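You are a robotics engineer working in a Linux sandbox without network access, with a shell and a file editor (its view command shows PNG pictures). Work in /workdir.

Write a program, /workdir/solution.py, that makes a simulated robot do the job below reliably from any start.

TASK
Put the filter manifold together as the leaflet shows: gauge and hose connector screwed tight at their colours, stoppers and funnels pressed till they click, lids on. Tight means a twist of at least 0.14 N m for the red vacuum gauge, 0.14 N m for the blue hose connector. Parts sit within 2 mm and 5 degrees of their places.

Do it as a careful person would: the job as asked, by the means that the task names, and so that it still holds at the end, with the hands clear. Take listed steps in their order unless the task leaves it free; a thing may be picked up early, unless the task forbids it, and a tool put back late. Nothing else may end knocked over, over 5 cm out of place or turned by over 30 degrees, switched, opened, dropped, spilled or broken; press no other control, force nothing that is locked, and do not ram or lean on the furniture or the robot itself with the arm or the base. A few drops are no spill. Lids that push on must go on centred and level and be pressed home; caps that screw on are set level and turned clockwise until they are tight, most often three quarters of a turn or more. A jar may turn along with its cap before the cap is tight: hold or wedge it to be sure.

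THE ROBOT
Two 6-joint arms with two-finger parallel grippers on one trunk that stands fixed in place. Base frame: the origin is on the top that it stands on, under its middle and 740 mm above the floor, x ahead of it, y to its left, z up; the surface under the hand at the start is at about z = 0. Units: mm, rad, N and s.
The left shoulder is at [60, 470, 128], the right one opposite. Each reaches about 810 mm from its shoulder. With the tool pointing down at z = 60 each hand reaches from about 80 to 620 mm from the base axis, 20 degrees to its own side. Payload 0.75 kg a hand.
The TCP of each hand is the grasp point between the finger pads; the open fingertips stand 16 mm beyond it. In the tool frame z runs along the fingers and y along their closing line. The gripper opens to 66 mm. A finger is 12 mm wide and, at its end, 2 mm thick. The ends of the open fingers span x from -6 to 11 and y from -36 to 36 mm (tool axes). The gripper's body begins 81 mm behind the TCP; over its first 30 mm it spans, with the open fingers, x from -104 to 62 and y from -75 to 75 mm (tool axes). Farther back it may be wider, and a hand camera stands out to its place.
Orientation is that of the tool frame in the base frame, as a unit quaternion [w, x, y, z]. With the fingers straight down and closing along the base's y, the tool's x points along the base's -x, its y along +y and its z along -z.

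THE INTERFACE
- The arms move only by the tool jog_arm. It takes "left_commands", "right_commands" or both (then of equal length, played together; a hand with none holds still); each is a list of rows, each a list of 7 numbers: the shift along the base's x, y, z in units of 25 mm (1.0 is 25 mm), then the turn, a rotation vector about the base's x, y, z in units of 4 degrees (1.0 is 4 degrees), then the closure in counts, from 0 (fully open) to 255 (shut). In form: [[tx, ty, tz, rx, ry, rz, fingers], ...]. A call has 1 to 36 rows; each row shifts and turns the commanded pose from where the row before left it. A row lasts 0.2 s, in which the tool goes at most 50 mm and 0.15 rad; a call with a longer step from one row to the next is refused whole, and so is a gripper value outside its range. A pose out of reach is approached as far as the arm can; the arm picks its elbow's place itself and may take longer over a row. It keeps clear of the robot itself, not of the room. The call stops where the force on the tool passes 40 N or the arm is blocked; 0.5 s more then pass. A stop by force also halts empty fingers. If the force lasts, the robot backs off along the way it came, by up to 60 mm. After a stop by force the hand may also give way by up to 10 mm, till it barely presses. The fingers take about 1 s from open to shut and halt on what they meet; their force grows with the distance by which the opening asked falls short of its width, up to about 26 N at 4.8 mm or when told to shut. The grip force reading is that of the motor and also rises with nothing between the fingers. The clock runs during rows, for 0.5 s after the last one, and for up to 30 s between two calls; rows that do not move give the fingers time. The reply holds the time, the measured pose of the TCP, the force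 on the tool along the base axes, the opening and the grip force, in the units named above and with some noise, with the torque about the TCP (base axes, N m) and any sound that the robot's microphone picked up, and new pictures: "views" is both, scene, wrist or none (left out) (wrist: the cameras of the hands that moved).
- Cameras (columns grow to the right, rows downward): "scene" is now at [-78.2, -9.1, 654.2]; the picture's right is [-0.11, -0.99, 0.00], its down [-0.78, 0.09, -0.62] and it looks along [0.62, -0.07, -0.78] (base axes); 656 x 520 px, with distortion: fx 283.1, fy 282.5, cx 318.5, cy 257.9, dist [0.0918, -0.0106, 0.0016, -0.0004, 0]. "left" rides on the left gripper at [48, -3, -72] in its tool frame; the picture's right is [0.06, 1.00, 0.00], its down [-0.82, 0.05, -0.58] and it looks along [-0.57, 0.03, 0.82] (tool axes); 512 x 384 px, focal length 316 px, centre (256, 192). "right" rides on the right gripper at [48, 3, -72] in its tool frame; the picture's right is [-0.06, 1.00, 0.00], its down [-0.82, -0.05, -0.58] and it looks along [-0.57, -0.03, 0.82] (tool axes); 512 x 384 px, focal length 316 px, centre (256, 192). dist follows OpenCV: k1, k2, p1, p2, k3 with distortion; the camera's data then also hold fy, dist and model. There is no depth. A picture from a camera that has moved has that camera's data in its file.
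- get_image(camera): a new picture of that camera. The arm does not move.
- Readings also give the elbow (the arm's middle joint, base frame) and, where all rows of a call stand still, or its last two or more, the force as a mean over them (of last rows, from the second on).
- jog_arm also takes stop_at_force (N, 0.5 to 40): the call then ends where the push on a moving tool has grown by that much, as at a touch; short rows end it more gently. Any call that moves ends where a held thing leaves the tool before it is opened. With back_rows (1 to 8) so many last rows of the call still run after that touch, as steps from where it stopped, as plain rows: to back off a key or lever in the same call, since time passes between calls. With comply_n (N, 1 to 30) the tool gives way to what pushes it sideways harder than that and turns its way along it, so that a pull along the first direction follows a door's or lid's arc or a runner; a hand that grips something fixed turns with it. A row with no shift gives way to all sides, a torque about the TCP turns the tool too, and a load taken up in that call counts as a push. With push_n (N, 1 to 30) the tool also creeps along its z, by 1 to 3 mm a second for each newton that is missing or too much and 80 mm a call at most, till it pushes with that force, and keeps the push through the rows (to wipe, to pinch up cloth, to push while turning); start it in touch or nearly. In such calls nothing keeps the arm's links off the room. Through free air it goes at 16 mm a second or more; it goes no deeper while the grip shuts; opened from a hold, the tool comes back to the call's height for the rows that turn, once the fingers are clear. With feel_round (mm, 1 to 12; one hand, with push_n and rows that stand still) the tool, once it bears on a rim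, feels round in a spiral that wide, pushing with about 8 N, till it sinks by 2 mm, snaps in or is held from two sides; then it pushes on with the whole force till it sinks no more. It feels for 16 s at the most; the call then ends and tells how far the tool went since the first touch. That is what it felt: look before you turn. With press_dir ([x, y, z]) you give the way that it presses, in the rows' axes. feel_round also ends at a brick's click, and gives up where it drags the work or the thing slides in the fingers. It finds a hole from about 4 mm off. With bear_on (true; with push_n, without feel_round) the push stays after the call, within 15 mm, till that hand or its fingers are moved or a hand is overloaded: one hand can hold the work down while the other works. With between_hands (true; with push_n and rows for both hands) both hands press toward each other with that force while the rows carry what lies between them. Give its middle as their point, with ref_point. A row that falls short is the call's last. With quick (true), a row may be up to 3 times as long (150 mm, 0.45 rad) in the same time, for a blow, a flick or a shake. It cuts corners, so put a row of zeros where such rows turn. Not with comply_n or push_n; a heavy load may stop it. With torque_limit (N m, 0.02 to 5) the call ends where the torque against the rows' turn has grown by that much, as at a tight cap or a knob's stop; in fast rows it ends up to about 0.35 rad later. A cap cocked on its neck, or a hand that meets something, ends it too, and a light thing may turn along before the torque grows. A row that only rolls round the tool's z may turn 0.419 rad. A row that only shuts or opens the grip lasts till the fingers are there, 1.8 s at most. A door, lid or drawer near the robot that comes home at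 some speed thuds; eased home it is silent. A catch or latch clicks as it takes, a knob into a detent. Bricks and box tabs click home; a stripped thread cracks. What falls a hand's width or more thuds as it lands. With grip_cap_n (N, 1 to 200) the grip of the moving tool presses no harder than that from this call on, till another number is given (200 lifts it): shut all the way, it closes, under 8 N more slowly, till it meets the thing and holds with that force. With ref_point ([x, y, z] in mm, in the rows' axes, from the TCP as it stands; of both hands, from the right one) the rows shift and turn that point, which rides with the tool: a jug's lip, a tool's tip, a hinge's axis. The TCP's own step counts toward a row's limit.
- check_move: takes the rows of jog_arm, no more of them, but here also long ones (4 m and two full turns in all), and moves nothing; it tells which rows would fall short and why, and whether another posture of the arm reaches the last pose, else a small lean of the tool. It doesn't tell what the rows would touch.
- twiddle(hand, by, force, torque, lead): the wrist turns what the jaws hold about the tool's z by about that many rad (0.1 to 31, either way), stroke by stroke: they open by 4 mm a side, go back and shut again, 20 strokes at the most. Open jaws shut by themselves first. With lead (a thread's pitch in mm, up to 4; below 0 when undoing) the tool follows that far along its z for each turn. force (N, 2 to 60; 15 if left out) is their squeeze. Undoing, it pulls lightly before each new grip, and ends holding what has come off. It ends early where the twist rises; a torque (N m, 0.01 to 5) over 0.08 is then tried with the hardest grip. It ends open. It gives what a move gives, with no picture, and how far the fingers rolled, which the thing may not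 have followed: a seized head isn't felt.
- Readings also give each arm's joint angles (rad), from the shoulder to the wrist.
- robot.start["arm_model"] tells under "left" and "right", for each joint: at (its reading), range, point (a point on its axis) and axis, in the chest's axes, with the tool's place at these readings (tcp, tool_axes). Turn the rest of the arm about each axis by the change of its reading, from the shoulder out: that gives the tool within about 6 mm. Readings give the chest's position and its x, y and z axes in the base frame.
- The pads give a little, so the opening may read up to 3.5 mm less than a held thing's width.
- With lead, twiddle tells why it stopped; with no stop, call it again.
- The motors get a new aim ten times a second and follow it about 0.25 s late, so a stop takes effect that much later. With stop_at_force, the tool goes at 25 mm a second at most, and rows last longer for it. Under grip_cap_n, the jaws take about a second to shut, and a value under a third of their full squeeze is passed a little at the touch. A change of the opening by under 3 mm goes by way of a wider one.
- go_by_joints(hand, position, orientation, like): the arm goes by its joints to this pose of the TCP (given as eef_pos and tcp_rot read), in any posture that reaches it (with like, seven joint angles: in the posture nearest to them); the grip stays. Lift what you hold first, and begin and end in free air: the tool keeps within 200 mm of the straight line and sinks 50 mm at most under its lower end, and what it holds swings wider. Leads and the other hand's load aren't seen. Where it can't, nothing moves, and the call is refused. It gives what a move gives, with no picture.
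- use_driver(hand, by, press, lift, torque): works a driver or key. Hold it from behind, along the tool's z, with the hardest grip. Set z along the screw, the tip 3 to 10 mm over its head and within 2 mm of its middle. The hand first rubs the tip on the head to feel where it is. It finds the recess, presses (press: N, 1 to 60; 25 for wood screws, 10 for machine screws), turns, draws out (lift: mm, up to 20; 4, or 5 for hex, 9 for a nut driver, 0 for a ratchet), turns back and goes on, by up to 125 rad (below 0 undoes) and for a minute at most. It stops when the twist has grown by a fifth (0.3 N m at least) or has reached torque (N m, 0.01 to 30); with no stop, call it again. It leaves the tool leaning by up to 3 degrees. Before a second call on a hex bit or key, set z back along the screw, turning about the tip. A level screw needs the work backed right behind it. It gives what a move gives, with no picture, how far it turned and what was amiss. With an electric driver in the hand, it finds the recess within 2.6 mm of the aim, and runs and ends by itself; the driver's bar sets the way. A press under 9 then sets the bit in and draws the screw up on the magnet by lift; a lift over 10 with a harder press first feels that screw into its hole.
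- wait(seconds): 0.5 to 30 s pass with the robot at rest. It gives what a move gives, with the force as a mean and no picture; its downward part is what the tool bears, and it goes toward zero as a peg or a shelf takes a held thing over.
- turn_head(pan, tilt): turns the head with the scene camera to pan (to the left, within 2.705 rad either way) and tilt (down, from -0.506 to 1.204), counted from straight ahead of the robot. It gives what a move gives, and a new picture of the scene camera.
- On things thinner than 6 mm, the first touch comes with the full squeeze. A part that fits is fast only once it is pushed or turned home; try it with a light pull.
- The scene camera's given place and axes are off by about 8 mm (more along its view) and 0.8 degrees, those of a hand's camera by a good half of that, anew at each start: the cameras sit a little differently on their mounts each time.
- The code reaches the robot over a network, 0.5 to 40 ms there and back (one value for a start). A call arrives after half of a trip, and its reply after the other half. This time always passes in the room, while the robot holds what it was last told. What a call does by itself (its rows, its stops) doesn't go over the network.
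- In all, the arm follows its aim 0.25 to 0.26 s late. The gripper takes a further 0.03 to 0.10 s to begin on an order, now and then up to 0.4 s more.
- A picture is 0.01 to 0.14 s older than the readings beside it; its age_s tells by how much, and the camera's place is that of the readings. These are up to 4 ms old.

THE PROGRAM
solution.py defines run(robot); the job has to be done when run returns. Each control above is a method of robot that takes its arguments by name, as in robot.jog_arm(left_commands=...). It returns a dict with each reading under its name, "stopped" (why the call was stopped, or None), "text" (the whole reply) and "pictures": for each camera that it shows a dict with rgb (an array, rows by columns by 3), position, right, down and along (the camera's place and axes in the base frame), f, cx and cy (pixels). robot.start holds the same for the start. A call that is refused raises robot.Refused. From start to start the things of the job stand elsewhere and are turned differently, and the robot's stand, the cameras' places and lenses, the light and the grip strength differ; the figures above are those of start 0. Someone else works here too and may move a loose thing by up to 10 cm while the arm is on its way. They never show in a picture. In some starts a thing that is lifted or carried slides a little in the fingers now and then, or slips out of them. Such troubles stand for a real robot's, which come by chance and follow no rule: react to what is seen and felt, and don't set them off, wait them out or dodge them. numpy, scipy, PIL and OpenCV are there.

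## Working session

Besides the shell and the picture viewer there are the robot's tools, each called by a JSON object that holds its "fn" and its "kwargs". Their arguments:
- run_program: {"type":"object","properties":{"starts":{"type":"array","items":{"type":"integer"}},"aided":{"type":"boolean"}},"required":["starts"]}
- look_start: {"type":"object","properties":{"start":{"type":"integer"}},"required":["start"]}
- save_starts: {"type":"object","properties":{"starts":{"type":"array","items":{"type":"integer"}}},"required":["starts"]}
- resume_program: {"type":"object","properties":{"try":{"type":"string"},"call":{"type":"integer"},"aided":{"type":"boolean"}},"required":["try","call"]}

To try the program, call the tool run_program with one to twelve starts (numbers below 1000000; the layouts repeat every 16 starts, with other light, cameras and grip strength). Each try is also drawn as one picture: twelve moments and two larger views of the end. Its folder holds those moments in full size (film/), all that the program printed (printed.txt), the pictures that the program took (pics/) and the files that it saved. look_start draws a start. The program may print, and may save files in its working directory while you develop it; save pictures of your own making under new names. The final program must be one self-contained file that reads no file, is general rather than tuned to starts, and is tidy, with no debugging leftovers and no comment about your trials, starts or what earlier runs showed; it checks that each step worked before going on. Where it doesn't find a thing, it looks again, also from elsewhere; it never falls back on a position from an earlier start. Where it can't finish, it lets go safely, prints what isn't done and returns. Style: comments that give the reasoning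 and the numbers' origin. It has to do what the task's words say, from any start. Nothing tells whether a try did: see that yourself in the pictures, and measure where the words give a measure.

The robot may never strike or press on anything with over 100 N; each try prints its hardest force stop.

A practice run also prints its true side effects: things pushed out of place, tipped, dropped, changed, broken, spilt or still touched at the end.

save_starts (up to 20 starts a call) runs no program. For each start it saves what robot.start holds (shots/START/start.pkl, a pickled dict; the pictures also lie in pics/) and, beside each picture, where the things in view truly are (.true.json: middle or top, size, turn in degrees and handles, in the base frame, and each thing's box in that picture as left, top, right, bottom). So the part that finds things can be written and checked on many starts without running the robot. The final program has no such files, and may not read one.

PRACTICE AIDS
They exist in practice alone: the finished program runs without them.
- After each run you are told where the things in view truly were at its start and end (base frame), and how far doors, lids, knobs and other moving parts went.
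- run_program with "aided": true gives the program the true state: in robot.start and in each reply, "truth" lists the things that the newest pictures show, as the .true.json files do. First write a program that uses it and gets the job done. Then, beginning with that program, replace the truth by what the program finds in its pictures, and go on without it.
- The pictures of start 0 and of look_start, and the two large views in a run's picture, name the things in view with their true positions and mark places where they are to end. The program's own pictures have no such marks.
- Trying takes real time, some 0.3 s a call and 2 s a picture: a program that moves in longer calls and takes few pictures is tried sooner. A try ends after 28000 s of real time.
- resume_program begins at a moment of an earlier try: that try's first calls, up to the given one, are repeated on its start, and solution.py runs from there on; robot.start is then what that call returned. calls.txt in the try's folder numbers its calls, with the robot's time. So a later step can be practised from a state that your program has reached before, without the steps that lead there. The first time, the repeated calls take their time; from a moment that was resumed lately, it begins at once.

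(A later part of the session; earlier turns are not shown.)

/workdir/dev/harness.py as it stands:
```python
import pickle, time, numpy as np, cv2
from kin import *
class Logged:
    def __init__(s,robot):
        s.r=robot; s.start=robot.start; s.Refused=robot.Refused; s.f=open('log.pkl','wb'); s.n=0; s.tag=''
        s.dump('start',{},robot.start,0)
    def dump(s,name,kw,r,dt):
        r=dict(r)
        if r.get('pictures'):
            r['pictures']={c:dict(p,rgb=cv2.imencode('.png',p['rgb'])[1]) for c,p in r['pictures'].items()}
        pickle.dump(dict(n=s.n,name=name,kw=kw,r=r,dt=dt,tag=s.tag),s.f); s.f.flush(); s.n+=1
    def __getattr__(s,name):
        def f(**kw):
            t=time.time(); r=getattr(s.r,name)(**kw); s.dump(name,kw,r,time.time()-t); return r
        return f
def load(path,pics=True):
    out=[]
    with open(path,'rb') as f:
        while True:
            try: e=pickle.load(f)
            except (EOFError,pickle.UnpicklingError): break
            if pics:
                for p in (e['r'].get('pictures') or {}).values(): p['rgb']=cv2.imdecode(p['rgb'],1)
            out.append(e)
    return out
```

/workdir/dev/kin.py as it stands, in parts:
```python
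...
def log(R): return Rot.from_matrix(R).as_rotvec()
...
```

```bash
cd /workdir/dev; sed -n 251,480p src/70_job*; cat build.py ck.py ed.py brief.py show.py
```

```text
        self.fitted[kind, x] = Part(kind, self.seat(kind, x))
        self.release(arm, kind)
        note("  released", self.sounds, self.latched[x])

    def inspect(self, kind, x):
        """Looks at a seat from the side, where height shows well. Returns the part there, in the seat's frame."""
        fitted, M = self.fitted.get((kind, x)), None
        for turn in (20, -50, 80):
            point = apply(self.calibration.manifold @ self.seat(kind, x), KINDS[kind].height * 0.6 * UP)
            arm = self.nearest_arm(point)
            if not self.look_from(arm, point, 200, turn * arm.sign, 25):
                continue
            M = self.see_manifold(arm, fitted)
            if M is None:
                self.calibration.unsettle(6, 0.03)
                continue
            view = self.screened(arm, fitted)
            part = Part(kind, M @ self.seat(kind, x))
            note("VIEW", view, arm.side, "inspect", kind, part.pose, view.screens)
            # Guided by its seat, or else askew; the latter has to be plain to see.
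            fits = [view.fit(part.model(pose()), shifted(part.pose, rise * UP), part.doubt(shift, lean))
                    for rise, shift, lean in ((1, (.5, .5, 2), .008), (4, 3, .1))]
            fit = fits[fits[1].quality > fits[0].quality + 0.08]
            note("inspect", kind, x, ["%.2f" % f.quality for f in fits], "colour %.2f" % colouring(view, kind, fit.pose),
                 [(inv(part.pose) @ f.pose)[:3, 3].round(1) for f in fits], ["%.1f" % np.degrees(angle(f.pose[:3, 2], UP)) for f in fits])
            if credit(view, kind, fit) > 0.45:
                return Part(kind, inv(part.pose) @ fit.pose)
        if M is None:
            self.find_manifold_again()
            raise Trouble("the manifold has moved")
        return None

    # ---- screwing

    def stroke(self, arm, kind, x, tilt):
        """The tool's poses for one clockwise stroke, 0.06 rad apart so that the torque's rise is caught in time.

        Upright, only the wrist rolls. A port too far off for that needs a tilted hand, which swings round it.
        """
        port = pose(apply(self.calibration.manifold @ self.seat(kind, x), 2.8 * UP))
        half = 0.72 if tilt else 2.4
        return [port @ wrench_hold(kind, bearing(port[:3, 3] - arm.shoulder) + turn, tilt)
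                for turn in np.arange(half, -half - 0.01, -0.06)]

    def stroke_cost(self, arm, kind, x, tilt):
        poses = self.stroke(arm, kind, x, tilt)
        qs = [arm.solve(T) for T in poses[::4] + [backed(poses[len(poses) // 2], 40)]]
        if any(q is None for q in qs):
            return np.inf
        solids = self.solids(self.fitted[kind, x])
        room = min(clearance(arm, q, KINDS[kind].width + 14, solids) for q in qs)
        return max(map(strain, qs)) / 3 + crowding(room, 5, 0) + (tilt > 0) * 2 + (tilt / 0.2) ** 2

    def tighten(self, arm, idle):
        """Rolls on in small steps; whether the twist got high enough over what free turning reads."""
        most = 0
        for _ in range(10):
            arm.send([arm.aim - (0, 0, 0, 0, 0, 0.025 * arm.sign)], rest=2)
            most = max(most, arm.twist - idle)
            note("    tighten q6 %.3f twist %.2f" % (arm.q[5], arm.twist), arm.width, self.sounds)
            if most > 1.8 * TIGHT:                # the manifold would slide at 0.5 N m
                break
        return most > 1.25 * TIGHT                # weak fingers slip a little sooner

    def screw(self, kind, x):
        """Turns a part that rests in its port till it is tight. Home is a good three turns down."""
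        options = [(self.stroke_cost(arm, kind, x, tilt), (arm, tilt))
                   for arm in self.arms for tilt in rad([0, 7, 11, 15, 20, 25])]
        cost, (arm, tilt) = min(options, key=lambda o: o[0])
        note("screw", kind, arm.side, "tilt %.0f cost %.1f" % (np.degrees(tilt), cost))
        if cost == np.inf:
            raise Trouble("no way to turn the %s" % kind)
        poses, opening = self.stroke(arm, kind, x, tilt), KINDS[kind].width + 14
        arm.spread(opening)
        self.travel(arm, arm.solve(backed(poses[len(poses) // 2], 40)), rest=2, views="wrist")
        self.see_manifold(arm, self.fitted[kind, x])
        poses = self.stroke(arm, kind, x, tilt)
        arm.glide(backed(poses[len(poses) // 2], 18), speed=10, rest=2)
        self.close_in(arm, poses[len(poses) // 2])
        idle = [0.06]                             # the twist that the wrist's own friction reads
        for count in range(int(32 / (0.06 * len(poses))) + 1):
            arm.move([arm.solve(T) for T in poses[len(poses) // (1 + (count == 0)) - 1::-2]], rest=2, views="wrist")
            self.see_manifold(arm, self.fitted[kind, x])
            poses = self.stroke(arm, kind, x, tilt)
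            qs = [arm.solve(T) for T in poses]
            if any(q is None for q in qs):
                raise Trouble("the port has slid out of reach")
            arm.creep(poses[0], (0, 0, 10))
            note("  stroke", count, gap(poses[0], arm.tool()) * DEG, arm.force)
            arm.grip(0)
            self.calibration.unsettle(1.5, 0.008)
            if not self.holds(arm, kind):
                raise Trouble("the fingers missed the %s" % kind)
            try:
                arm.move([arm.q + q - qs[0] for q in qs[1:]], rest=1, torque_limit=0.12)
                stopped = arm.twist > 0.15
                idle += [arm.twist] * (not stopped)
            except Jolt:
                stopped = True
            note("    turned to %.2f twist %.2f" % (arm.q[5], arm.twist), gap(poses[-1], arm.tool()) * DEG, arm.force, arm.width, arm.reply["stopped"], self.sounds)
            tight = stopped and self.tighten(arm, np.median(idle))
            arm.grip(opening)
            if tight:
                self.tight.add(kind)
                break
        arm.glide(backed(arm.tool(), 25), speed=12)
        arm.move([self.raised(arm, arm.q, 150)], speed=15)
        arm.anchor()

    # ---- the steps

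    def fetch(self, kind, x):
        """Takes up a part for a seat; or only brings it nearer, if it has to be gripped anew."""
        parts = [part for part in self.loose if part.kind == kind]
        askew = [part for part in parts if self.is_over(part.pose, kind, x, 25, 45)]
        move, rest = self.plan(askew or parts, self.calibration.manifold @ self.seat(kind, x))
        self.pick(*move)
        if not askew or rest is not None:
            self.lift(move.arm)
        if rest is not None:
            self.put_down(move.arm, rest)

    def check(self, kind, x, lenient):
        """Whether the part on this seat is home. If it is not, the cure is begun."""
        seen, k = self.inspect(kind, x), KINDS[kind]
        if seen is None:
            self.fitted.pop((kind, x), None)
            raise Trouble("the %s is not on its seat" % kind)
        # Half of the 2 mm and 5 degrees allowed is left for the camera's errors, unless cures have not helped.
        height, share = seen.pose[2, 3], 1 if lenient else 0.6
        centred = norm(seen.pose[:2, 3]) < 2 and angle(seen.pose[:3, 2], UP) < rad(5 * share)
        note("check", self.clicks(x), k.latches)
        if kind in THREADED and centred and height < 6.5:
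            if kind in self.tight and height < 2 * share:
                return True
            self.screw(kind, x)
        elif centred and height < 2 * share and (lenient or self.clicks(x) >= k.latches):
            return True
        else:
            del self.fitted[kind, x]
            seen.pose = self.calibration.manifold @ self.seat(kind, x) @ seen.pose
            seen.cov = seen.doubt(0.7, 0.01)
            self.loose.append(seen)
        return False

    def recover(self, kind, x):
        """Brings the working arm into free air, and takes stock of what it holds."""
        arm = self.busy
        if arm is None:
            return
        arm.send([], rest=5)
        if self.load is not None and not self.holds(arm, kind):
            # It has slipped out. Over its seat it may well have fallen in, which the next look will tell.
            if self.is_over(arm.tool() @ self.load.pose, kind, x, 15, 90):
                self.fitted[kind, x] = Part(kind, self.seat(kind, x))
            self.load = None
        if self.load is None and arm.closure == 255:
            arm.grip(arm.width + 12)
        with contextlib.suppress(Jolt):
            arm.glide(shifted(arm.tool(), 30 * UP) if self.load else backed(arm.tool(), 30), speed=10)
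        arm.move([self.raised(arm, arm.q, arm.tool()[2, 3] + 20)], speed=15)
        arm.anchor()

    def advance(self, kind, x, checks, troubles):
        """Does the next thing for one seat, whatever the state of affairs. Whether its part is seen to be home."""
        note("TRY")
        if (kind, x) in self.fitted:
            return self.check(kind, x, next(checks) > 2)
        if self.load is not None:
            self.insert(self.busy, x)
        else:
            if kind in self.lacking() and (troubles or all(part.kind != kind for part in self.loose)):
                self.search(kind)
            self.fetch(kind, x)
        return False

    def fit(self, kind, x):
        """Works on one seat till its part is home. If it fails again and again, the part is gripped anew."""
        checks = itertools.count(1)
        for troubles in range(9):
            try:
                if troubles:
                    self.recover(kind, x)
                    if self.load is not None and troubles % 3 == 0:
                        self.set_aside()
                if any(self.advance(kind, x, checks, troubles) for _ in range(18)):
                    self.clicks(x)
                    return
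                break
            except (Trouble, Jolt, self.robot.Refused) as trouble:
                note("TROUBLE", kind, x, repr(trouble))
                print("Trying again: %s" % trouble)
        raise Trouble("the %s will not go home" % kind)

    def begin(self):
        for arm in self.arms:
            arm.anchor()
            self.park(arm)
        self.survey()

    def assemble(self):
        self.begin()
        for kind in KINDS:
            # The seat farthest from the parts comes first, since a tilted hand needs the room over the nearer ones.
            source = np.mean([part.middle() for part in self.loose if part.kind == kind] or [0 * UP], 0)
            for x in sorted(SEATS[kind], key=lambda x: -norm(apply(self.calibration.manifold, (x, 0, 0)) - source)):
                if (kind, x) not in self.done:
                    note("STEP", kind, x, "clock", (self.busy or self.arms[0]).reply["clock"])
                    self.fit(kind, x)
                    self.done.add((kind, x))

    def stand_clear(self):
        if self.load is not None:
            self.set_aside()
        if self.busy:
            self.park(self.busy)


def run(robot):
    job = Job(robot)
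    for work in (job.assemble, job.stand_clear):
        try:
            work()
        except (Trouble, Jolt, robot.Refused) as trouble:
            print("Stopped:", trouble)
    left = [kind for kind in KINDS for x in SEATS[kind] if (kind, x) not in job.done]
    print("Not done: " + ", ".join(left) if left else "The manifold is assembled.")
"""build.py: dev/sol.py only | build.py final | build.py dev [testfile]"""
import ast,glob,sys
src=''.join(open(f).read() for f in sorted(glob.glob('/workdir/dev/src/*.py')))
def stripped(src):
    drop=set()
    for n in ast.walk(ast.parse(src)):
        if isinstance(n,ast.Expr) and isinstance(n.value,ast.Call) and getattr(n.value.func,'id','')=='note': drop|=set(range(n.lineno,n.end_lineno+1))
    out=''.join(l for i,l in enumerate(src.splitlines(True),1) if i not in drop); ast.parse(out); assert 'note(' not in out and 'DEG' not in out
    return out
PRE="__name__='sol'\nimport os,sys; os.environ['OMP_NUM_THREADS']=os.environ['OPENBLAS_NUM_THREADS']='1'; sys.path.insert(0,'/workdir/dev')\n"
open('/workdir/dev/sol.py','w').write(src+"\n\nDEG=np.array([1,1,1,57.3,57.3,57.3])\ndef note(*a): pass\n")
if len(sys.argv)>1:
    if sys.argv[1]=='final': open('/workdir/solution.py','w').write(stripped(src))
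    else:
        opts=dict(a.split('=') for a in sys.argv[2:])
        extra=open(f'/workdir/dev/{opts["test"]}.py').read() if 'test' in opts else ''
        extra+="\nRESUME=%r\n"%('/workdir/runs/%s/ck_%s.pkl'%tuple(opts['resume'].split(':')) if 'resume' in opts else None)
        open('/workdir/solution.py','w').write(PRE+src+"\n\n"+extra+"\n\n"+open('/workdir/dev/devtail.py').read())
import sys,pickle; sys.path.insert(0,'/workdir/dev')
from sol import *
from harness import load
np.set_printoptions(precision=1,suppress=True,linewidth=200)
class U(pickle.Unpickler):
    def persistent_load(s,p): return None if p in('robot','pic') else SHAPES[p[6:]]
def job(run,n): return U(open(f'/workdir/runs/{run}/ck_{n}.pkl','rb')).load()
def views(run):
    out=[]
    with open(f'/workdir/runs/{run}/views.pkl','rb') as f:
        while True:
            try: out.append(U(f).load())
            except EOFError: return out
def sub(name,old,new,count=1):
    import glob
    p=glob.glob(f'/workdir/dev/src/{name}*.py')[0]; s=open(p).read()
    assert s.count(old)==count,(name,s.count(old),old[:60])
    open(p,'w').write(s.replace(old,new))
def between(name,start,end,new):
    import glob
    p=glob.glob(f'/workdir/dev/src/{name}*.py')[0]; s=open(p).read()
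    assert s.count(start)==1,(name,s.count(start),start); i=s.index(start); j=s.index(end,i+1) if end else len(s)
    open(p,'w').write(s[:i]+new+s[j:])
import sys,re,glob,os
sys.path.insert(0,'/workdir/dev')
from harness import load
for d in sorted(glob.glob('/workdir/runs/%s_*'%sys.argv[1]),key=lambda s:int(s.split('start')[1])):
    T=open(d+'/notes.txt').read().splitlines(); L=load(d+'/log.pkl',pics=False)
    ex=[l for l in T if ' examine ' in l]
    print('==',os.path.basename(d),'calls',L[-1]['n'],'clock %.0f'%L[-1]['r']['clock'],'examined',len(ex),T[-1][-12:],'heard',' '.join('%d%s'%(e['n'],e['r']['heard']) for e in L if e['r'].get('heard') and e['r']['heard']!='snap'))
    out=[]
    for l in T:
        w=l.split()
        if len(w)<2: continue
        if w[1]=='STEP': out.append('|%s %s'%(w[0],w[2][:4]))
        elif w[1]=='pick': out.append(w[3][0]+w[5])
        elif w[1]=='screw': out.append('S'+w[3][0]+w[5])
        elif w[1]=='TROUBLE': out.append('!%s:%s'%(w[0],re.sub(r'^\w+\(.(the )?','',' '.join(w[4:]))[:46].rstrip("')\"")))
        elif w[1]=='travel' and float(w[-1])<-3: out.append('spare%s@%s'%(w[-1],w[0]))
    print(' '.join(out))
import sys, cv2, numpy as np
sys.path.insert(0,'/workdir/dev')
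from harness import load
# show.py out cols scale crop(x0,y0,x1,y1|-) run:n[,n..][:cam] ...   wrist pictures are turned by 180 deg
out,cols,sc,crop=sys.argv[1],int(sys.argv[2]),float(sys.argv[3]),sys.argv[4]
ims=[]
for a in sys.argv[5:]:
    a=a.split(':'); L=load(f'/workdir/runs/{a[0]}/log.pkl',pics=False); ns=[]
    for t in a[1].split(','):
        if '-' in t: i,j=t.split('-'); ns+=range(int(i),int(j)+1)
        else: ns.append(int(t))
    for e in L:
        if e['n'] in ns:
            for c,p in (e['r'].get('pictures') or {}).items():
                if len(a)>2 and c!=a[2]: continue
                im=cv2.imdecode(p['rgb'],1)[...,::-1]
                if c!='scene': im=im[::-1,::-1]
                if crop!='-': x0,y0,x1,y1=map(int,crop.split(',')); im=im[y0:y1,x0:x1]
                im=cv2.resize(np.ascontiguousarray(im),None,fx=sc,fy=sc,interpolation=cv2.INTER_CUBIC if sc>1 else cv2.INTER_AREA)
                if ims and im.shape!=ims[0].shape: im=cv2.resize(im,ims[0].shape[1::-1],interpolation=cv2.INTER_AREA)
                cv2.putText(im,f"{a[0][4:]}:{e['n']}{c[0]} {e['tag'][:28]}",(3,13),0,0.42,(0,255,255),1); ims.append(im)
while len(ims)%cols: ims.append(np.zeros_like(ims[0]))
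cv2.imwrite(out,np.vstack([np.hstack(ims[i:i+cols]) for i in range(0,len(ims),cols)]))
```

```bash
cd /workdir/dev; cat devtail.py; cat harness.py; ls /workdir/runs | tail -15; du -sh /workdir/runs; df -h /workdir | tail -1; ls
```

```text
import time,pickle,types,copy,traceback
from harness import Logged
np.set_printoptions(precision=1,suppress=True,linewidth=200)
_m=types.ModuleType(__name__); _m.__dict__.update(globals()); sys.modules[__name__]=_m
DEG=np.array([1,1,1,57.3,57.3,57.3]); LOG=open('notes.txt','w'); RB=[None]; JOB=[None]
class P(pickle.Pickler):
    def persistent_id(s,o):
        if o is RB[0]: return 'robot'
        if isinstance(o,dict) and 'rgb' in o: return 'pic'
        for k,v in SHAPES.items():
            if o is v: return 'shape '+k
class U(pickle.Unpickler):
    def persistent_load(s,p): return RB[0] if p=='robot' else None if p=='pic' else SHAPES[p[6:]]
def note(*a):
    if a and a[0]=='VIEW':
        v=a[1]; P(VIEWS).dump(dict(n=RB[0].n-1,pose=v.pose,hidden=np.packbits(v.hidden),rest=a[2:])); VIEWS.flush(); return
    if a and a[0] in ('STEP','TRY'):
        with open('ck_%d.pkl'%(RB[0].n-1),'wb') as f: P(f).dump(JOB[0])
    print(RB[0].n-1,*a,file=LOG,flush=True)
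VIEWS=open('views.pkl','wb')
_run=run; _Job=Job; _init=Job.__init__
def _new_init(s,robot):
    if RESUME:
        s.__dict__.update(U(open(RESUME,'rb')).load().__dict__)
        for a in s.arms: a.reply=dict(a.reply,pictures={})
        s.begin=lambda: None
    else: _init(s,robot)
    JOB[0]=s
Job.__init__=_new_init
P.reducer_override=lambda s,o: (str,('',)) if isinstance(o,types.LambdaType) and o.__name__=='<lambda>' else NotImplemented
def run(robot):
    RB[0]=Logged(robot); t=time.process_time()
    if RESUME: RB[0].n=int(RESUME.split('ck_')[1][:-4])+1
    try: _run(RB[0])
    except Exception: print(''.join(traceback.format_exc().splitlines(True)[-9:])); note(traceback.format_exc())
    finally: note('END cpu %.0f'%(time.process_time()-t))
import pickle, time, numpy as np, cv2
from kin import *
class Logged:
    def __init__(s,robot):
        s.r=robot; s.start=robot.start; s.Refused=robot.Refused; s.f=open('log.pkl','wb'); s.n=0; s.tag=''
        s.dump('start',{},robot.start,0)
    def dump(s,name,kw,r,dt):
        r=dict(r)
        if r.get('pictures'):
            r['pictures']={c:dict(p,rgb=cv2.imencode('.png',p['rgb'])[1]) for c,p in r['pictures'].items()}
        pickle.dump(dict(n=s.n,name=name,kw=kw,r=r,dt=dt,tag=s.tag),s.f); s.f.flush(); s.n+=1
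    def __getattr__(s,name):
        def f(**kw):
            t=time.time(); r=getattr(s.r,name)(**kw); s.dump(name,kw,r,time.time()-t); return r
        return f
def load(path,pics=True):
    out=[]
    with open(path,'rb') as f:
        while True:
            try: e=pickle.load(f)
            except (EOFError,pickle.UnpicklingError): break
            if pics:
                for p in (e['r'].get('pictures') or {}).values(): p['rgb']=cv2.imdecode(p['rgb'],1)
            out.append(e)
    return out
015_start8
016_start15
016_start8
017_start64
017_start65
017_start66
017_start67
017_start68
017_start69
017_start70
017_start71
017_start73
017_start74
017_start77
017_start78
2.8G	/workdir/runs
/dev/vda        252G  4.3G   77G   6% /
__pycache__
ba.py
brief.py
build.py
ck.py
colstat.py
devtail.py
ed.py
exp_util.py
fit3.py
fit_finger.py
fit_man.py
fit_parts.py
fit_parts2.py
fric.py
fric2.py
fric3.py
hand_meas.py
harness.py
heard.py
kcal.py
kerr.py
kfit.py
kin.py
lagfit.py
lagv.py
phys1.py
rect.py
show.py
sol.py
src
stiff.py
sweep1.py
sweep2.py
t_board.py
t_c.py
t_c2.py
t_cal.py
t_clue.py
t_f.py
t_find.py
t_id2.py
t_id3.py
t_id3b.py
t_id4.py
t_ident.py
t_q.py
t_q2.py
t_q3.py
t_q4.py
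t_time.py
t_touch.py
vis0.py
```

```bash
cd /workdir/dev; python - <<'E'
from harness import load
L=load('/workdir/runs/017_start73/log.pkl',pics=False)
for e in L:
    if e['n'] in (283,284,285): print(e['n'],e['tag'],{k:(v if k not in('left_commands','right_commands') else v[:3]) for k,v in e.get('kw',{}).items()}); print(e['r']['text']); print()
E
grep -n "" /workdir/runs/017_start73/notes.txt | awk -F: '{print}' | grep -E "^[0-9]+:2[6-9][0-9] " | head -50
```

```text
283  {'left_commands': [[0.028246607309104093, -0.03580503209142535, -0.8693315682435059, -0.07062153665580082, 0.3646125431085672, -0.04895529520412554, 62], [-0.028848862647221266, -0.010195819125565322, -0.7232131167329761, -0.05133348577760664, 0.000486795250837141, -0.052811791264441105, 62], [-0.09466998348028483, 0.01678072210687105, -0.7101792382674261, -0.005749218532012073, 0.0030504404782767977, -0.06333290609690567, 62]], 'views': 'wrist'}
clock: 788.4
left_eef_pos: [186.8, 363.4, 64.3]
left_tcp_rot: [0.123, 0.843, 0.431, -0.296]
left_ft_force: [0.5, 0.4, 4.2]
left_mean force: [0.44, 0.85, 3.45]
left_torque: [-0.03, 0.18, -0.11]
left_width: 50.0
left_grasp_force: 0.1
left_joint angles: [0.068, -0.222, 0.0, 2.571, 0.538, 1.265, -2.419]
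left_elbow: [51.6, 471.2, 433.3]
right_eef_pos: [299.1, -631.1, 226.5]
right_tcp_rot: [0.0, 0.297, 0.955, 0.015]
right_ft_force: [0.5, -0.4, -1.5]
right_mean force: [1.58, -0.6, -1.71]
right_torque: [-0.1, -0.11, 0.0]
right_width: 66.0
right_grasp_force: 0.0
right_joint angles: [-0.614, -0.229, 0.0, 1.824, 0.03, 1.555, -0.012]
right_elbow: [52.0, -465.2, 434.5]
left joints allow a turn about the tool's z of: [0.524, -5.411]
chest position: [-0.1, 0.1, 128.2]
chest axes: [[1.0, 0.0, 0.0], [0.0, 1.0, 0.0], [0.0, 0.0, 1.0]]
head pan, tilt: [-0.002, 0.852]

284  {'left_commands': [[-0.18435714196562003, -0.26984806419607366, -0.41698381821670066, -0.10726792711599843, -0.04155269758219584, -0.06388002869359816, 62], [-0.1987074484967934, -0.2702460787934888, -0.4117934415523416, -0.11370638398328563, 0.017087739202749207, 0.004559275774860538, 62], [0, 0, 0, 0, 0, 0, 62]], 'views': 'wrist'}
clock: 789.4
left_eef_pos: [181.0, 354.9, 51.1]
left_tcp_rot: [0.129, 0.844, 0.426, -0.299]
left_ft_force: [1.0, 1.3, 4.0]
left_torque: [0.01, 0.15, -0.09]
left_width: 50.0
left_grasp_force: 0.0
left_joint angles: [0.103, -0.187, 0.0, 2.608, 0.579, 1.197, -2.454]
left_elbow: [62.2, 471.4, 432.4]
left hand out of reach, approached as far as the arm can: row 2 (row 2: the arm would meet the robot's body; short by 9.0 mm and 0.0 rad)
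right_eef_pos: [299.1, -631.1, 226.7]
right_tcp_rot: [0.001, 0.297, 0.955, 0.016]
right_ft_force: [0.9, -0.4, -1.5]
right_torque: [-0.11, -0.05, -0.01]
right_width: 66.0
right_grasp_force: 0.0
right_joint angles: [-0.614, -0.229, 0.0, 1.824, 0.03, 1.555, -0.012]
right_elbow: [52.0, -465.2, 434.5]
left joints allow a turn about the tool's z of: [0.0, 0.0]
chest position: [-0.1, 0.1, 128.2]
chest axes: [[1.0, 0.0, 0.0], [0.0, 1.0, 0.0], [0.0, 0.0, 1.0]]
head pan, tilt: [-0.002, 0.852]

285  {'left_commands': [[0, 0, 0, 0, 0, 0, 62], [0, 0, 0, 0, 0, 0, 62], [0, 0, 0, 0, 0, 0, 62]]}
clock: 791.0
left_eef_pos: [180.6, 354.9, 50.6]
left_tcp_rot: [0.129, 0.845, 0.425, -0.3]
left_ft_force: [-0.1, 0.4, 3.1]
left_mean force: [0.47, 0.41, 3.83]
left_torque: [-0.02, 0.15, -0.1]
left_width: 50.0
left_grasp_force: 0.0
left_joint angles: [0.103, -0.185, 0.0, 2.609, 0.579, 1.196, -2.457]
left_elbow: [62.2, 471.4, 432.4]
right_eef_pos: [299.1, -631.2, 226.9]
right_tcp_rot: [0.001, 0.297, 0.955, 0.016]
right_ft_force: [1.7, -0.6, -0.5]
right_mean force: [1.53, -0.49, -1.23]
right_torque: [-0.07, -0.08, -0.03]
right_width: 66.0
right_grasp_force: 0.1
right_joint angles: [-0.614, -0.229, 0.0, 1.824, 0.03, 1.555, -0.012]
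right_elbow: [52.0, -465.2, 434.5]
left joints allow a turn about the tool's z of: [0.0, 0.0]
chest position: [-0.1, 0.1, 128.2]
chest axes: [[1.0, 0.0, 0.0], [0.0, 1.0, 0.0], [0.0, 0.0, 1.0]]
head pan, tilt: [-0.002, 0.852]

260:260   gripped 32.3
261:261   load ['0.71', '0.71'] mid [ 3.1  0.1 12.2] slid [-1.5  0.1  0.3] axis [-29.3   0.  -49.3] w 32.3
262:261 TRY
263:261   travel right height 141 spare 16
264:262   load ['0.70', '0.70'] mid [ 3.1  0.1 12.3] slid [ 0.  -0.   0.1] axis [-29.4  -0.  -49.2] w 32.3
265:262   manifold q 0.72 n 108 [-0.  -0.4 -0.3 -0.  -0.  -0.1] [ 341.1 -177.5]
266:263   load ['0.71', '0.70'] mid [ 3.1  0.1 12.3] slid [-0. -0. -0.] axis [-29.3  -0.1 -49.2] w 32.3
267:263   manifold q 0.74 n 148 [ 0.6 -0.3 -0.3 -0.2 -0.2  0. ] [ 341.2 -177.3]
268:263     lower [ 0.3 -2.9 31.5  0.2 -0.2 -0.1] [0.5 0.1 3. ] []
269:264     lower [-1.2 -0.7 22.6 -0.3  0.3 -0.2] [-0.8 -2.   1.5] []
270:265     lower [ 0.5 -0.2 19.3 -0.4  0.4 -0.2] [-2.6 -1.5  1.7] []
271:266     lower [ 2.1  1.2 18.2  0.5 -0.3 -0.3] [0.4 0.2 3.4] []
272:267     lower [-1.7 -0.6 15.6 -0.2  0.4 -0. ] [0.6 0.6 0.9] []
273:268     lower [-0.2 -0.9 15.3 -0.2 -0.1 -0.2] [-0.6  1.8  2.4] []
274:269     lower [ 0.2  0.1 13.7  0.2 -0.  -0.2] [-0.2 -0.5  1.9] []
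275:270     lower [-0.2  0.2 11.3  0.3  0.  -0.1] [0.1 0.2 3.1] []
276:271     lower [ 0.8  0.5  9.8  0.2 -0.1  0.3] [-2.3 -1.2  5.5] []
277:272     lower [ 0.8  0.5  9.4  0.1 -0.1  0.1] [-3.3 -3.8  7.1] []
278:273     lower [-2.4 -1.6  4.  -0.6  0.6 -0.1] [0.  1.  3.5] []
279:274     lower [-0.6 -0.7  1.3 -0.2  0.4 -0. ] [-1.2  0.6  6.2] []
280:275     lower [-1.1 -0.8  0.2  0.1 -0.1 -0.1] [-6.9 -4.3 15.8] ['snap']
281:276     ease [-0.9 -0.7  0.3  0.1 -0.4 -0.3] [-9.9 -8.9  5.9] []
282:279   released [] 1
283:279 TRY
284:279   travel right height 0 spare 19
285:280   manifold q 0.72 n 312 [ 0.1 -0.4  0.  -0.1 -0.   0. ] [ 341.6 -176.6]
286:280 inspect stopper 0.0 ['0.81', '0.81'] colour 1.00 [array([ 0.2,  0. , -0.4]), array([ 0.7,  0.1, -0.7])] ['0.3', '0.6']
287:280 check 1 1
288:280 STEP stopper -82.8 clock 772.6
289:280 TRY
290:280 plan direct 5.5 ('left', array([180., 330.,   1.]), 40)
291:280 pick stopper left tilt 40
292:280   travel right height 125 spare 42
293:281   travel left height 125 spare 14
294:283   part stopper q 0.74 n 144 colour 1.00 [-0.   0.5 -0.2 -0.5  0.1 -0. ] at [179.8 330.5   0.4]
295:284 TROUBLE stopper -82.8 Jolt('out of reach')
296:288 TRY
297:288 plan direct 5.6 ('left', array([180., 331.,   0.]), 40)
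298:288 pick stopper left tilt 40
299:288   travel left height 0 spare 12
300:289   part stopper q 0.77 n 145 colour 1.00 [-0.1 -0.2  0.3 -0.3  0.2  0. ] at [179.8 330.3   0.7]
301:290   part stopper q 0.70 n 177 colour 1.00 [ 0.3  0.4  0.2  0.4 -0.2  0. ] at [180.  330.7   0.9]
302:292 TROUBLE stopper -82.8 Jolt('out of reach')
303:296 TRY
304:296   travel left height 125 spare 20
305:299   travel right height 0 spare 72
```

```bash
cd /workdir/dev; python brief.py 017; grep -v -E "lower|stroke|turned|tighten|manifold q|travel" /workdir/runs/017_start64/notes.txt | awk '$1>=325 && $1<=380' | cut -c1-200
```

```text
== 017_start64 calls 412 clock 1135 examined 21  END cpu 158 heard 
|21 gaug r20 Sl0 |148 conn r0 Sr0 |237 stop r20 |262 stop l20 |303 stop l10 |336 base r0 |363 base l30 !365:base is not where it was l40 |402 base !404:no way to grip a base !405:no way to grip a base !406:no way to grip a base !407:no way to grip a base !408:no way to grip a base !409:no way to grip a base !410:no way to grip a base !411:no way to grip a base !412:no way to grip a base
== 017_start65 calls 149 clock 533 examined 17  END cpu 110 heard 
|21 gaug r0 Sr0 |139 conn !141:no way to grip a connector !142:no way to grip a connector !143:no way to grip a connector !144:no way to grip a connector !145:no way to grip a connector !146:no way to grip a connector !147:no way to grip a connector !148:no way to grip a connector !149:no way to grip a connector
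== 017_start66 calls 710 clock 1477 examined 23  END cpu 126 heard 672pop
|21 gaug r10 Sr0 |147 conn r60 Sr7 spare-17@278 |279 stop l20 |310 stop l10 |345 stop l-10 |378 base l0 |409 base l10 |438 base l20 |467 frit l0 |489 frit l20 |517 frit l10 |540 funn r0 |568 funn r0 |598 funn r10 |626 lid r0 |649 lid r10 |679 lid r10
== 017_start67 calls 146 clock 558 examined 18  END cpu 112 heard 
|21 gaug r20 Sl0 |136 conn !138:no way to grip a connector !139:no way to grip a connector !140:no way to grip a connector !141:no way to grip a connector !142:no way to grip a connector !143:no way to grip a connector !144:no way to grip a connector !145:no way to grip a connector !146:no way to grip a connector
== 017_start68 calls 832 clock 2033 examined 73  END cpu 166 heard 501pop
|21 gaug r0 Sr0 |144 conn r10 Sr0 |244 stop r10 !245:stopper is not where it was r20 |280 stop l30 |306 stop l30 |330 base r10 !338:base does not show in the fingers |363 base l30 |389 base l30 |424 frit l30 |464 frit l30 r0 !512:fingers missed the frit l30 !578:frit stands on the rim of its seat !608:frit stands on the rim of its seat r0 !681:frit stands on the rim of its seat !695:frit stands on the rim of its seat !709:frit stands on the rim of its seat r0 !791:frit stands on the rim of its seat !803:frit stands on the rim of its seat !815:frit stands on the rim of its seat
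== 017_start69 calls 694 clock 1637 examined 28  END cpu 136 heard 
|21 gaug r20 Sl0 |171 conn r0 Sr0 |266 stop r20 |293 stop l10 !295:stopper is not where it was l10 |331 stop l0 |358 base l30 |390 base l10 |417 base l-10 |444 frit l30 |469 frit l10 |502 frit l0 |526 funn r20 |556 funn r0 |581 funn r0 |606 lid r20 |637 lid r10 |667 lid r0
== 017_start70 calls 952 clock 4367 examined 313  END cpu 909 heard 
|21 gaug !151:no gauge is to be found !253:no gauge is to be found !351:no gauge is to be found !448:no gauge is to be found !554:no gauge is to be found !652:no gauge is to be found !749:no gauge is to be found !853:no gauge is to be found !951:no gauge is to be found
== 017_start71 calls 767 clock 1631 examined 18  END cpu 110 heard 615pop
|21 gaug r-50 Sr0 |137 conn r20 Sr11 |273 stop l30 |303 stop l-20 |335 stop l20 |375 base l20 |410 base l20 |449 base l30 |481 frit l20 |511 frit l20 |544 frit l30 |572 funn r0 r0 |632 funn r0 |656 funn r20 |679 lid r20 |708 lid r0 |736 lid r0
== 017_start73 calls 339 clock 898 examined 21 9 END cpu 79 heard 
|20 gaug r0 Sr0 |143 conn r0 Sr0 |228 stop r0 |253 stop r30 |280 stop l40 !284:out of reach l40 !292:out of reach l40 !307:out of reach l40 !312:out of reach l40 !317:out of reach l40 !322:out of reach l40 !327:out of reach l40 !332:out of reach l40 !337:out of reach
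== 017_start74 calls 650 clock 1503 examined 24  END cpu 130 heard 
|21 gaug spare-13@60 spare-14@63 r20 Sl0 |154 conn r-50 Sr0 |231 stop r20 |256 stop l20 |289 stop l10 |315 base r20 |339 base l30 |368 base l10 |397 frit l40 |433 frit l20 |462 frit l10 |492 funn r20 |523 funn r0 |548 funn r10 |572 lid r20 |598 lid r0 |625 lid r0
== 017_start77 calls 702 clock 1520 examined 20  END cpu 107 heard 
|21 gaug r0 Sr0 |142 conn r10 Sr0 |230 stop r20 |256 stop l30 |287 stop l30 |314 base r20 |340 base l30 |379 base l40 |405 frit l30 |447 frit l30 |492 frit l40 |516 funn r0 |538 funn r10 |564 funn r0 |591 lid r10 r10 |646 lid r0 |674 lid r0
== 017_start78 calls 902 clock 4267 examined 291  END cpu 849 heard 
|21 gaug !162:no gauge is to be found !252:no gauge is to be found !341:no gauge is to be found !437:no gauge is to be found !530:no gauge is to be found !623:no gauge is to be found !717:no gauge is to be found !810:no gauge is to be found !901:no gauge is to be found
332     ease [-0.1  0.3 -0.2 -0.1 -0.1 -0.5] [-2.5  2.6 11.3] []
335   released [] 1
335 TRY
336 inspect stopper -82.8 ['0.77', '0.78'] colour 1.00 [array([-0.2, -0.2, -0.2]), array([-0.3, -0.3, -0.1])] ['0.1', '0.0']
336 check 1 1
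336 STEP base 82.8 clock 927.9
336 TRY
336 plan direct 0.0 ('right', array([195.,  26.,   2.]), 0)
336 pick base right tilt 0
338   part base q 0.73 n 197 colour 1.00 [ 1.3 -0.7  0.  -0.2 -0.5  0.1] at [196.1  25.6   1.7]
339   part base q 0.69 n 234 colour 1.00 [-0.4 -0.1  0.1  0.   0.1 -0.4] at [195.7  25.5   1.8]
342   closed in [-1.8  0.8  1.6  0.5  0.1 -0.2] [-1.3 -2.9  1.8]
344   gripped 50.1
345   load ['0.54', '0.54'] mid [ 3.6 -0.1  8.7] slid [-1.  -0.1 -0.7] axis [  0.   -2.5 -57.2] w 50.1
345 TRY
346   load ['0.53', '0.54'] mid [ 3.7 -0.2  8.5] slid [ 0.2 -0.1 -0.2] axis [ -0.1  -3.6 -57.2] w 50.1
347   load ['0.53', '0.53'] mid [ 3.7 -0.3  8.5] slid [-0.  -0.1  0. ] axis [ -0.   -4.  -57.2] w 50.1
362   released [] 1
362 TRY
363 inspect base 82.8 ['0.71', '0.72'] colour 1.00 [array([-0.4, -0.2, -0.1]), array([-0.3, -0.1,  0. ])] ['0.3', '0.5']
363 check 1 1
363 STEP base 0.0 clock 975.3
363 TRY
363 plan direct 2.4 ('left', array([504., 200.,  -0.]), 30)
363 pick base left tilt 30
365   part base q 0.11 n 222 colour 1.00 [ 0.6  1.2  2.4 -0.6  0.5  0. ] at [504.1 200.9   1.9]
365 TROUBLE base 0.0 Trouble('the base is not where it was')
369 TRY
373 examine ['base'] [564. 222.  30.] score 0.66 ('base', array([584., 225.,  49.]), 179)
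373 plan direct 5.1 ('left', array([497., 388.,   3.]), 40)
373 pick base left tilt 40
374   part base q 0.65 n 236 colour 1.00 [ 0.2  0.2  1.2 -0.1  0.5  0.1] at [496.8 388.1   3.9]
375   part base q 0.60 n 291 colour 1.00 [-0.4 -0.2 -0.3  0.3 -0.1  0.2] at [496.4 388.    3.6]
378   closed in [-0.2 -1.8  0.  -0.3  0.  -0.8] [16.9 -0.9 -1.2]
380   gripped 50.4
```

```bash
cd /workdir/dev; grep -E "examine" /workdir/runs/017_start64/notes.txt | cut -c1-150; python - <<'E'
from harness import load
L=load('/workdir/runs/017_start64/log.pkl',pics=False)
last={}
for e in L:
    for t in e['r'].get('truth') or []:
        if 'base' in t.get('name','') :
            k=t['name']; m=tuple(round(x) for x in t.get('middle',[0,0,0]))
            if last.get(k)!=m: print(e['n'],k,{a:b for a,b in t.items() if a not in('name','box')}); last[k]=m
E
```

```text
25 examine ['connector', 'stopper'] [141. 132.  20.] score 0.83 ('stopper', array([145., 132.,   0.]), 1)
27 examine ['connector', 'stopper'] [234. 243.  20.] score 0.85 ('stopper', array([242., 239.,   2.]), 21)
29 examine ['connector', 'stopper'] [252. 429.  20.] score 0.17 ('connector', array([274., 419.,   7.]), 69)
31 examine ['connector', 'stopper'] [306. 390.  20.] score 0.84 ('stopper', array([301., 376.,   2.]), 15)
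34 examine ['lid'] [ 369. -309.   22.] score 0.86 ('lid', array([ 367., -307.,    5.]), 0)
36 examine ['funnel'] [ 501. -264.   40.] score 0.67 ('funnel', array([ 465., -258.,    4.]), 9)
38 examine ['connector'] [ 276. -510.   20.] score 0.71 ('connector', array([ 276., -505.,    4.]), 1)
40 examine ['lid'] [ 408. -402.   22.] score 0.87 ('lid', array([ 406., -399.,    5.]), 0)
42 examine ['gauge'] [ 276. -345.   30.] score 0.72 ('gauge', array([ 282., -345.,   11.]), 1)
44 examine ['funnel'] [ 588. -363.   40.] score 0.76 ('funnel', array([ 614., -375.,   -2.]), 0)
46 examine ['lid'] [ 369. -486.   22.] score 0.87 ('lid', array([ 367., -483.,    5.]), 0)
48 examine ['funnel'] [ 621. -498.   40.] score 0.66 ('funnel', array([ 647., -516.,   -3.]), 0)
50 examine ['base', 'frit'] [201.  27.  30.] score 0.79 ('base', array([195.,  26.,   2.]), 0)
52 examine ['base', 'frit'] [ 747. -615.   30.] score 0.18 ('frit', array([ 753., -587.,   14.]), 0)
54 examine ['base', 'frit'] [ 747. -690.   30.] score 0.10 ('base', array([ 731., -669.,   -4.]), 1)
57 examine ['base', 'frit'] [360. 234.  30.] score 0.92 ('frit', array([367., 237.,  11.]), 1)
59 examine ['base', 'frit'] [360. 324.  30.] score 0.91 ('frit', array([366., 324.,  10.]), 1)
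61 examine ['base', 'frit'] [360. 147.  30.] score 0.90 ('frit', array([367., 149.,  11.]), 0)
63 examine ['base'] [534. 393.  30.] score 0.72 ('base', array([497., 388.,   3.]), 61)
65 examine ['base'] [531. 210.  30.] score 0.79 ('base', array([504., 200.,  -0.]), 1)
373 examine ['base'] [564. 222.  30.] score 0.66 ('base', array([584., 225.,  49.]), 179)
0 filter base {'centre': [519.0, 387.0, 16.0], 'size': [52.0, 52.0, 50.0], 'yaw': 92.0, 'tilt': 60, 'foot_top_z': [-22.0, 54.0]}
```

```bash
cd /workdir/dev; python - <<'E'
from harness import load
L=load('/workdir/runs/017_start64/log.pkl',pics=False)
last={}
for e in L:
    for t in e['r'].get('truth') or []:
        if 'base' in t.get('name','') :
            c=t.get('centre') or t.get('middle')
            k=(round(c[0]/15),round(c[1]/15),round(c[2]/10))
            if k not in last: print(e['n'],{a:b for a,b in t.items() if a not in('name','box')}); last[k]=1
E
python show.py /workdir/tmp/a.png 3 1 - 017_start64:64,65,365,370,372,373
```

```text
0 {'centre': [519.0, 387.0, 16.0], 'size': [52.0, 52.0, 50.0], 'yaw': 92.0, 'tilt': 60, 'foot_top_z': [-22.0, 54.0]}
0 {'centre': [505.0, 199.0, 25.0], 'size': [52.0, 52.0, 50.0], 'yaw': -52.0, 'tilt': 0, 'foot_top_z': [0.0, 51.0]}
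0 {'centre': [196.0, 26.0, 25.0], 'size': [52.0, 52.0, 50.0], 'yaw': -180.0, 'tilt': 0, 'foot_top_z': [0.0, 51.0]}
345 {'centre': [196.0, 22.0, 54.0], 'size': [52.0, 52.0, 50.0], 'yaw': -180.0, 'tilt': 3, 'foot_top_z': [28.0, 81.0]}
346 {'centre': [333.0, -161.0, 154.0], 'size': [52.0, 52.0, 50.0], 'yaw': 152.0, 'tilt': 1, 'foot_top_z': [129.0, 180.0]}
347 {'centre': [332.0, -160.0, 134.0], 'size': [52.0, 52.0, 50.0], 'yaw': 152.0, 'tilt': 1, 'foot_top_z': [108.0, 159.0]}
349 {'centre': [334.0, -160.0, 121.0], 'size': [52.0, 52.0, 50.0], 'yaw': 152.0, 'tilt': 1, 'foot_top_z': [95.0, 147.0]}
352 {'centre': [335.0, -161.0, 112.0], 'size': [52.0, 52.0, 50.0], 'yaw': 152.0, 'tilt': 1, 'foot_top_z': [86.0, 138.0]}
355 {'centre': [334.0, -161.0, 104.0], 'size': [52.0, 52.0, 50.0], 'yaw': 151.0, 'tilt': 1, 'foot_top_z': [79.0, 130.0]}
359 {'centre': [334.0, -161.0, 94.0], 'size': [52.0, 52.0, 50.0], 'yaw': 152.0, 'tilt': 1, 'foot_top_z': [69.0, 120.0]}
360 {'centre': [334.0, -161.0, 85.0], 'size': [52.0, 52.0, 50.0], 'yaw': 150.0, 'tilt': 0, 'foot_top_z': [60.0, 111.0]}
365 {'centre': [575.0, 222.0, 27.0], 'size': [52.0, 52.0, 50.0], 'yaw': -88.0, 'tilt': 177, 'foot_top_z': [0.0, 53.0]}
366 {'centre': [584.0, 225.0, 25.0], 'size': [52.0, 52.0, 50.0], 'yaw': -88.0, 'tilt': 180, 'foot_top_z': [0.0, 51.0]}
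381 {'centre': [516.0, 387.0, 41.0], 'size': [52.0, 52.0, 50.0], 'yaw': 92.0, 'tilt': 60, 'foot_top_z': [2.0, 79.0]}
382 {'centre': [333.0, -77.0, 150.0], 'size': [52.0, 52.0, 50.0], 'yaw': 68.0, 'tilt': 1, 'foot_top_z': [124.0, 175.0]}
383 {'centre': [331.0, -77.0, 131.0], 'size': [52.0, 52.0, 50.0], 'yaw': 68.0, 'tilt': 1, 'foot_top_z': [106.0, 157.0]}
385 {'centre': [334.0, -78.0, 121.0], 'size': [52.0, 52.0, 50.0], 'yaw': 68.0, 'tilt': 1, 'foot_top_z': [95.0, 146.0]}
387 {'centre': [334.0, -76.0, 113.0], 'size': [52.0, 52.0, 50.0], 'yaw': 68.0, 'tilt': 1, 'foot_top_z': [88.0, 139.0]}
392 {'centre': [333.0, -78.0, 105.0], 'size': [52.0, 52.0, 50.0], 'yaw': 68.0, 'tilt': 0, 'foot_top_z': [80.0, 131.0]}
397 {'centre': [333.0, -79.0, 93.0], 'size': [52.0, 52.0, 50.0], 'yaw': 68.0, 'tilt': 0, 'foot_top_z': [68.0, 119.0]}
398 {'centre': [333.0, -79.0, 85.0], 'size': [52.0, 52.0, 50.0], 'yaw': 67.0, 'tilt': 0, 'foot_top_z': [60.0, 111.0]}
```

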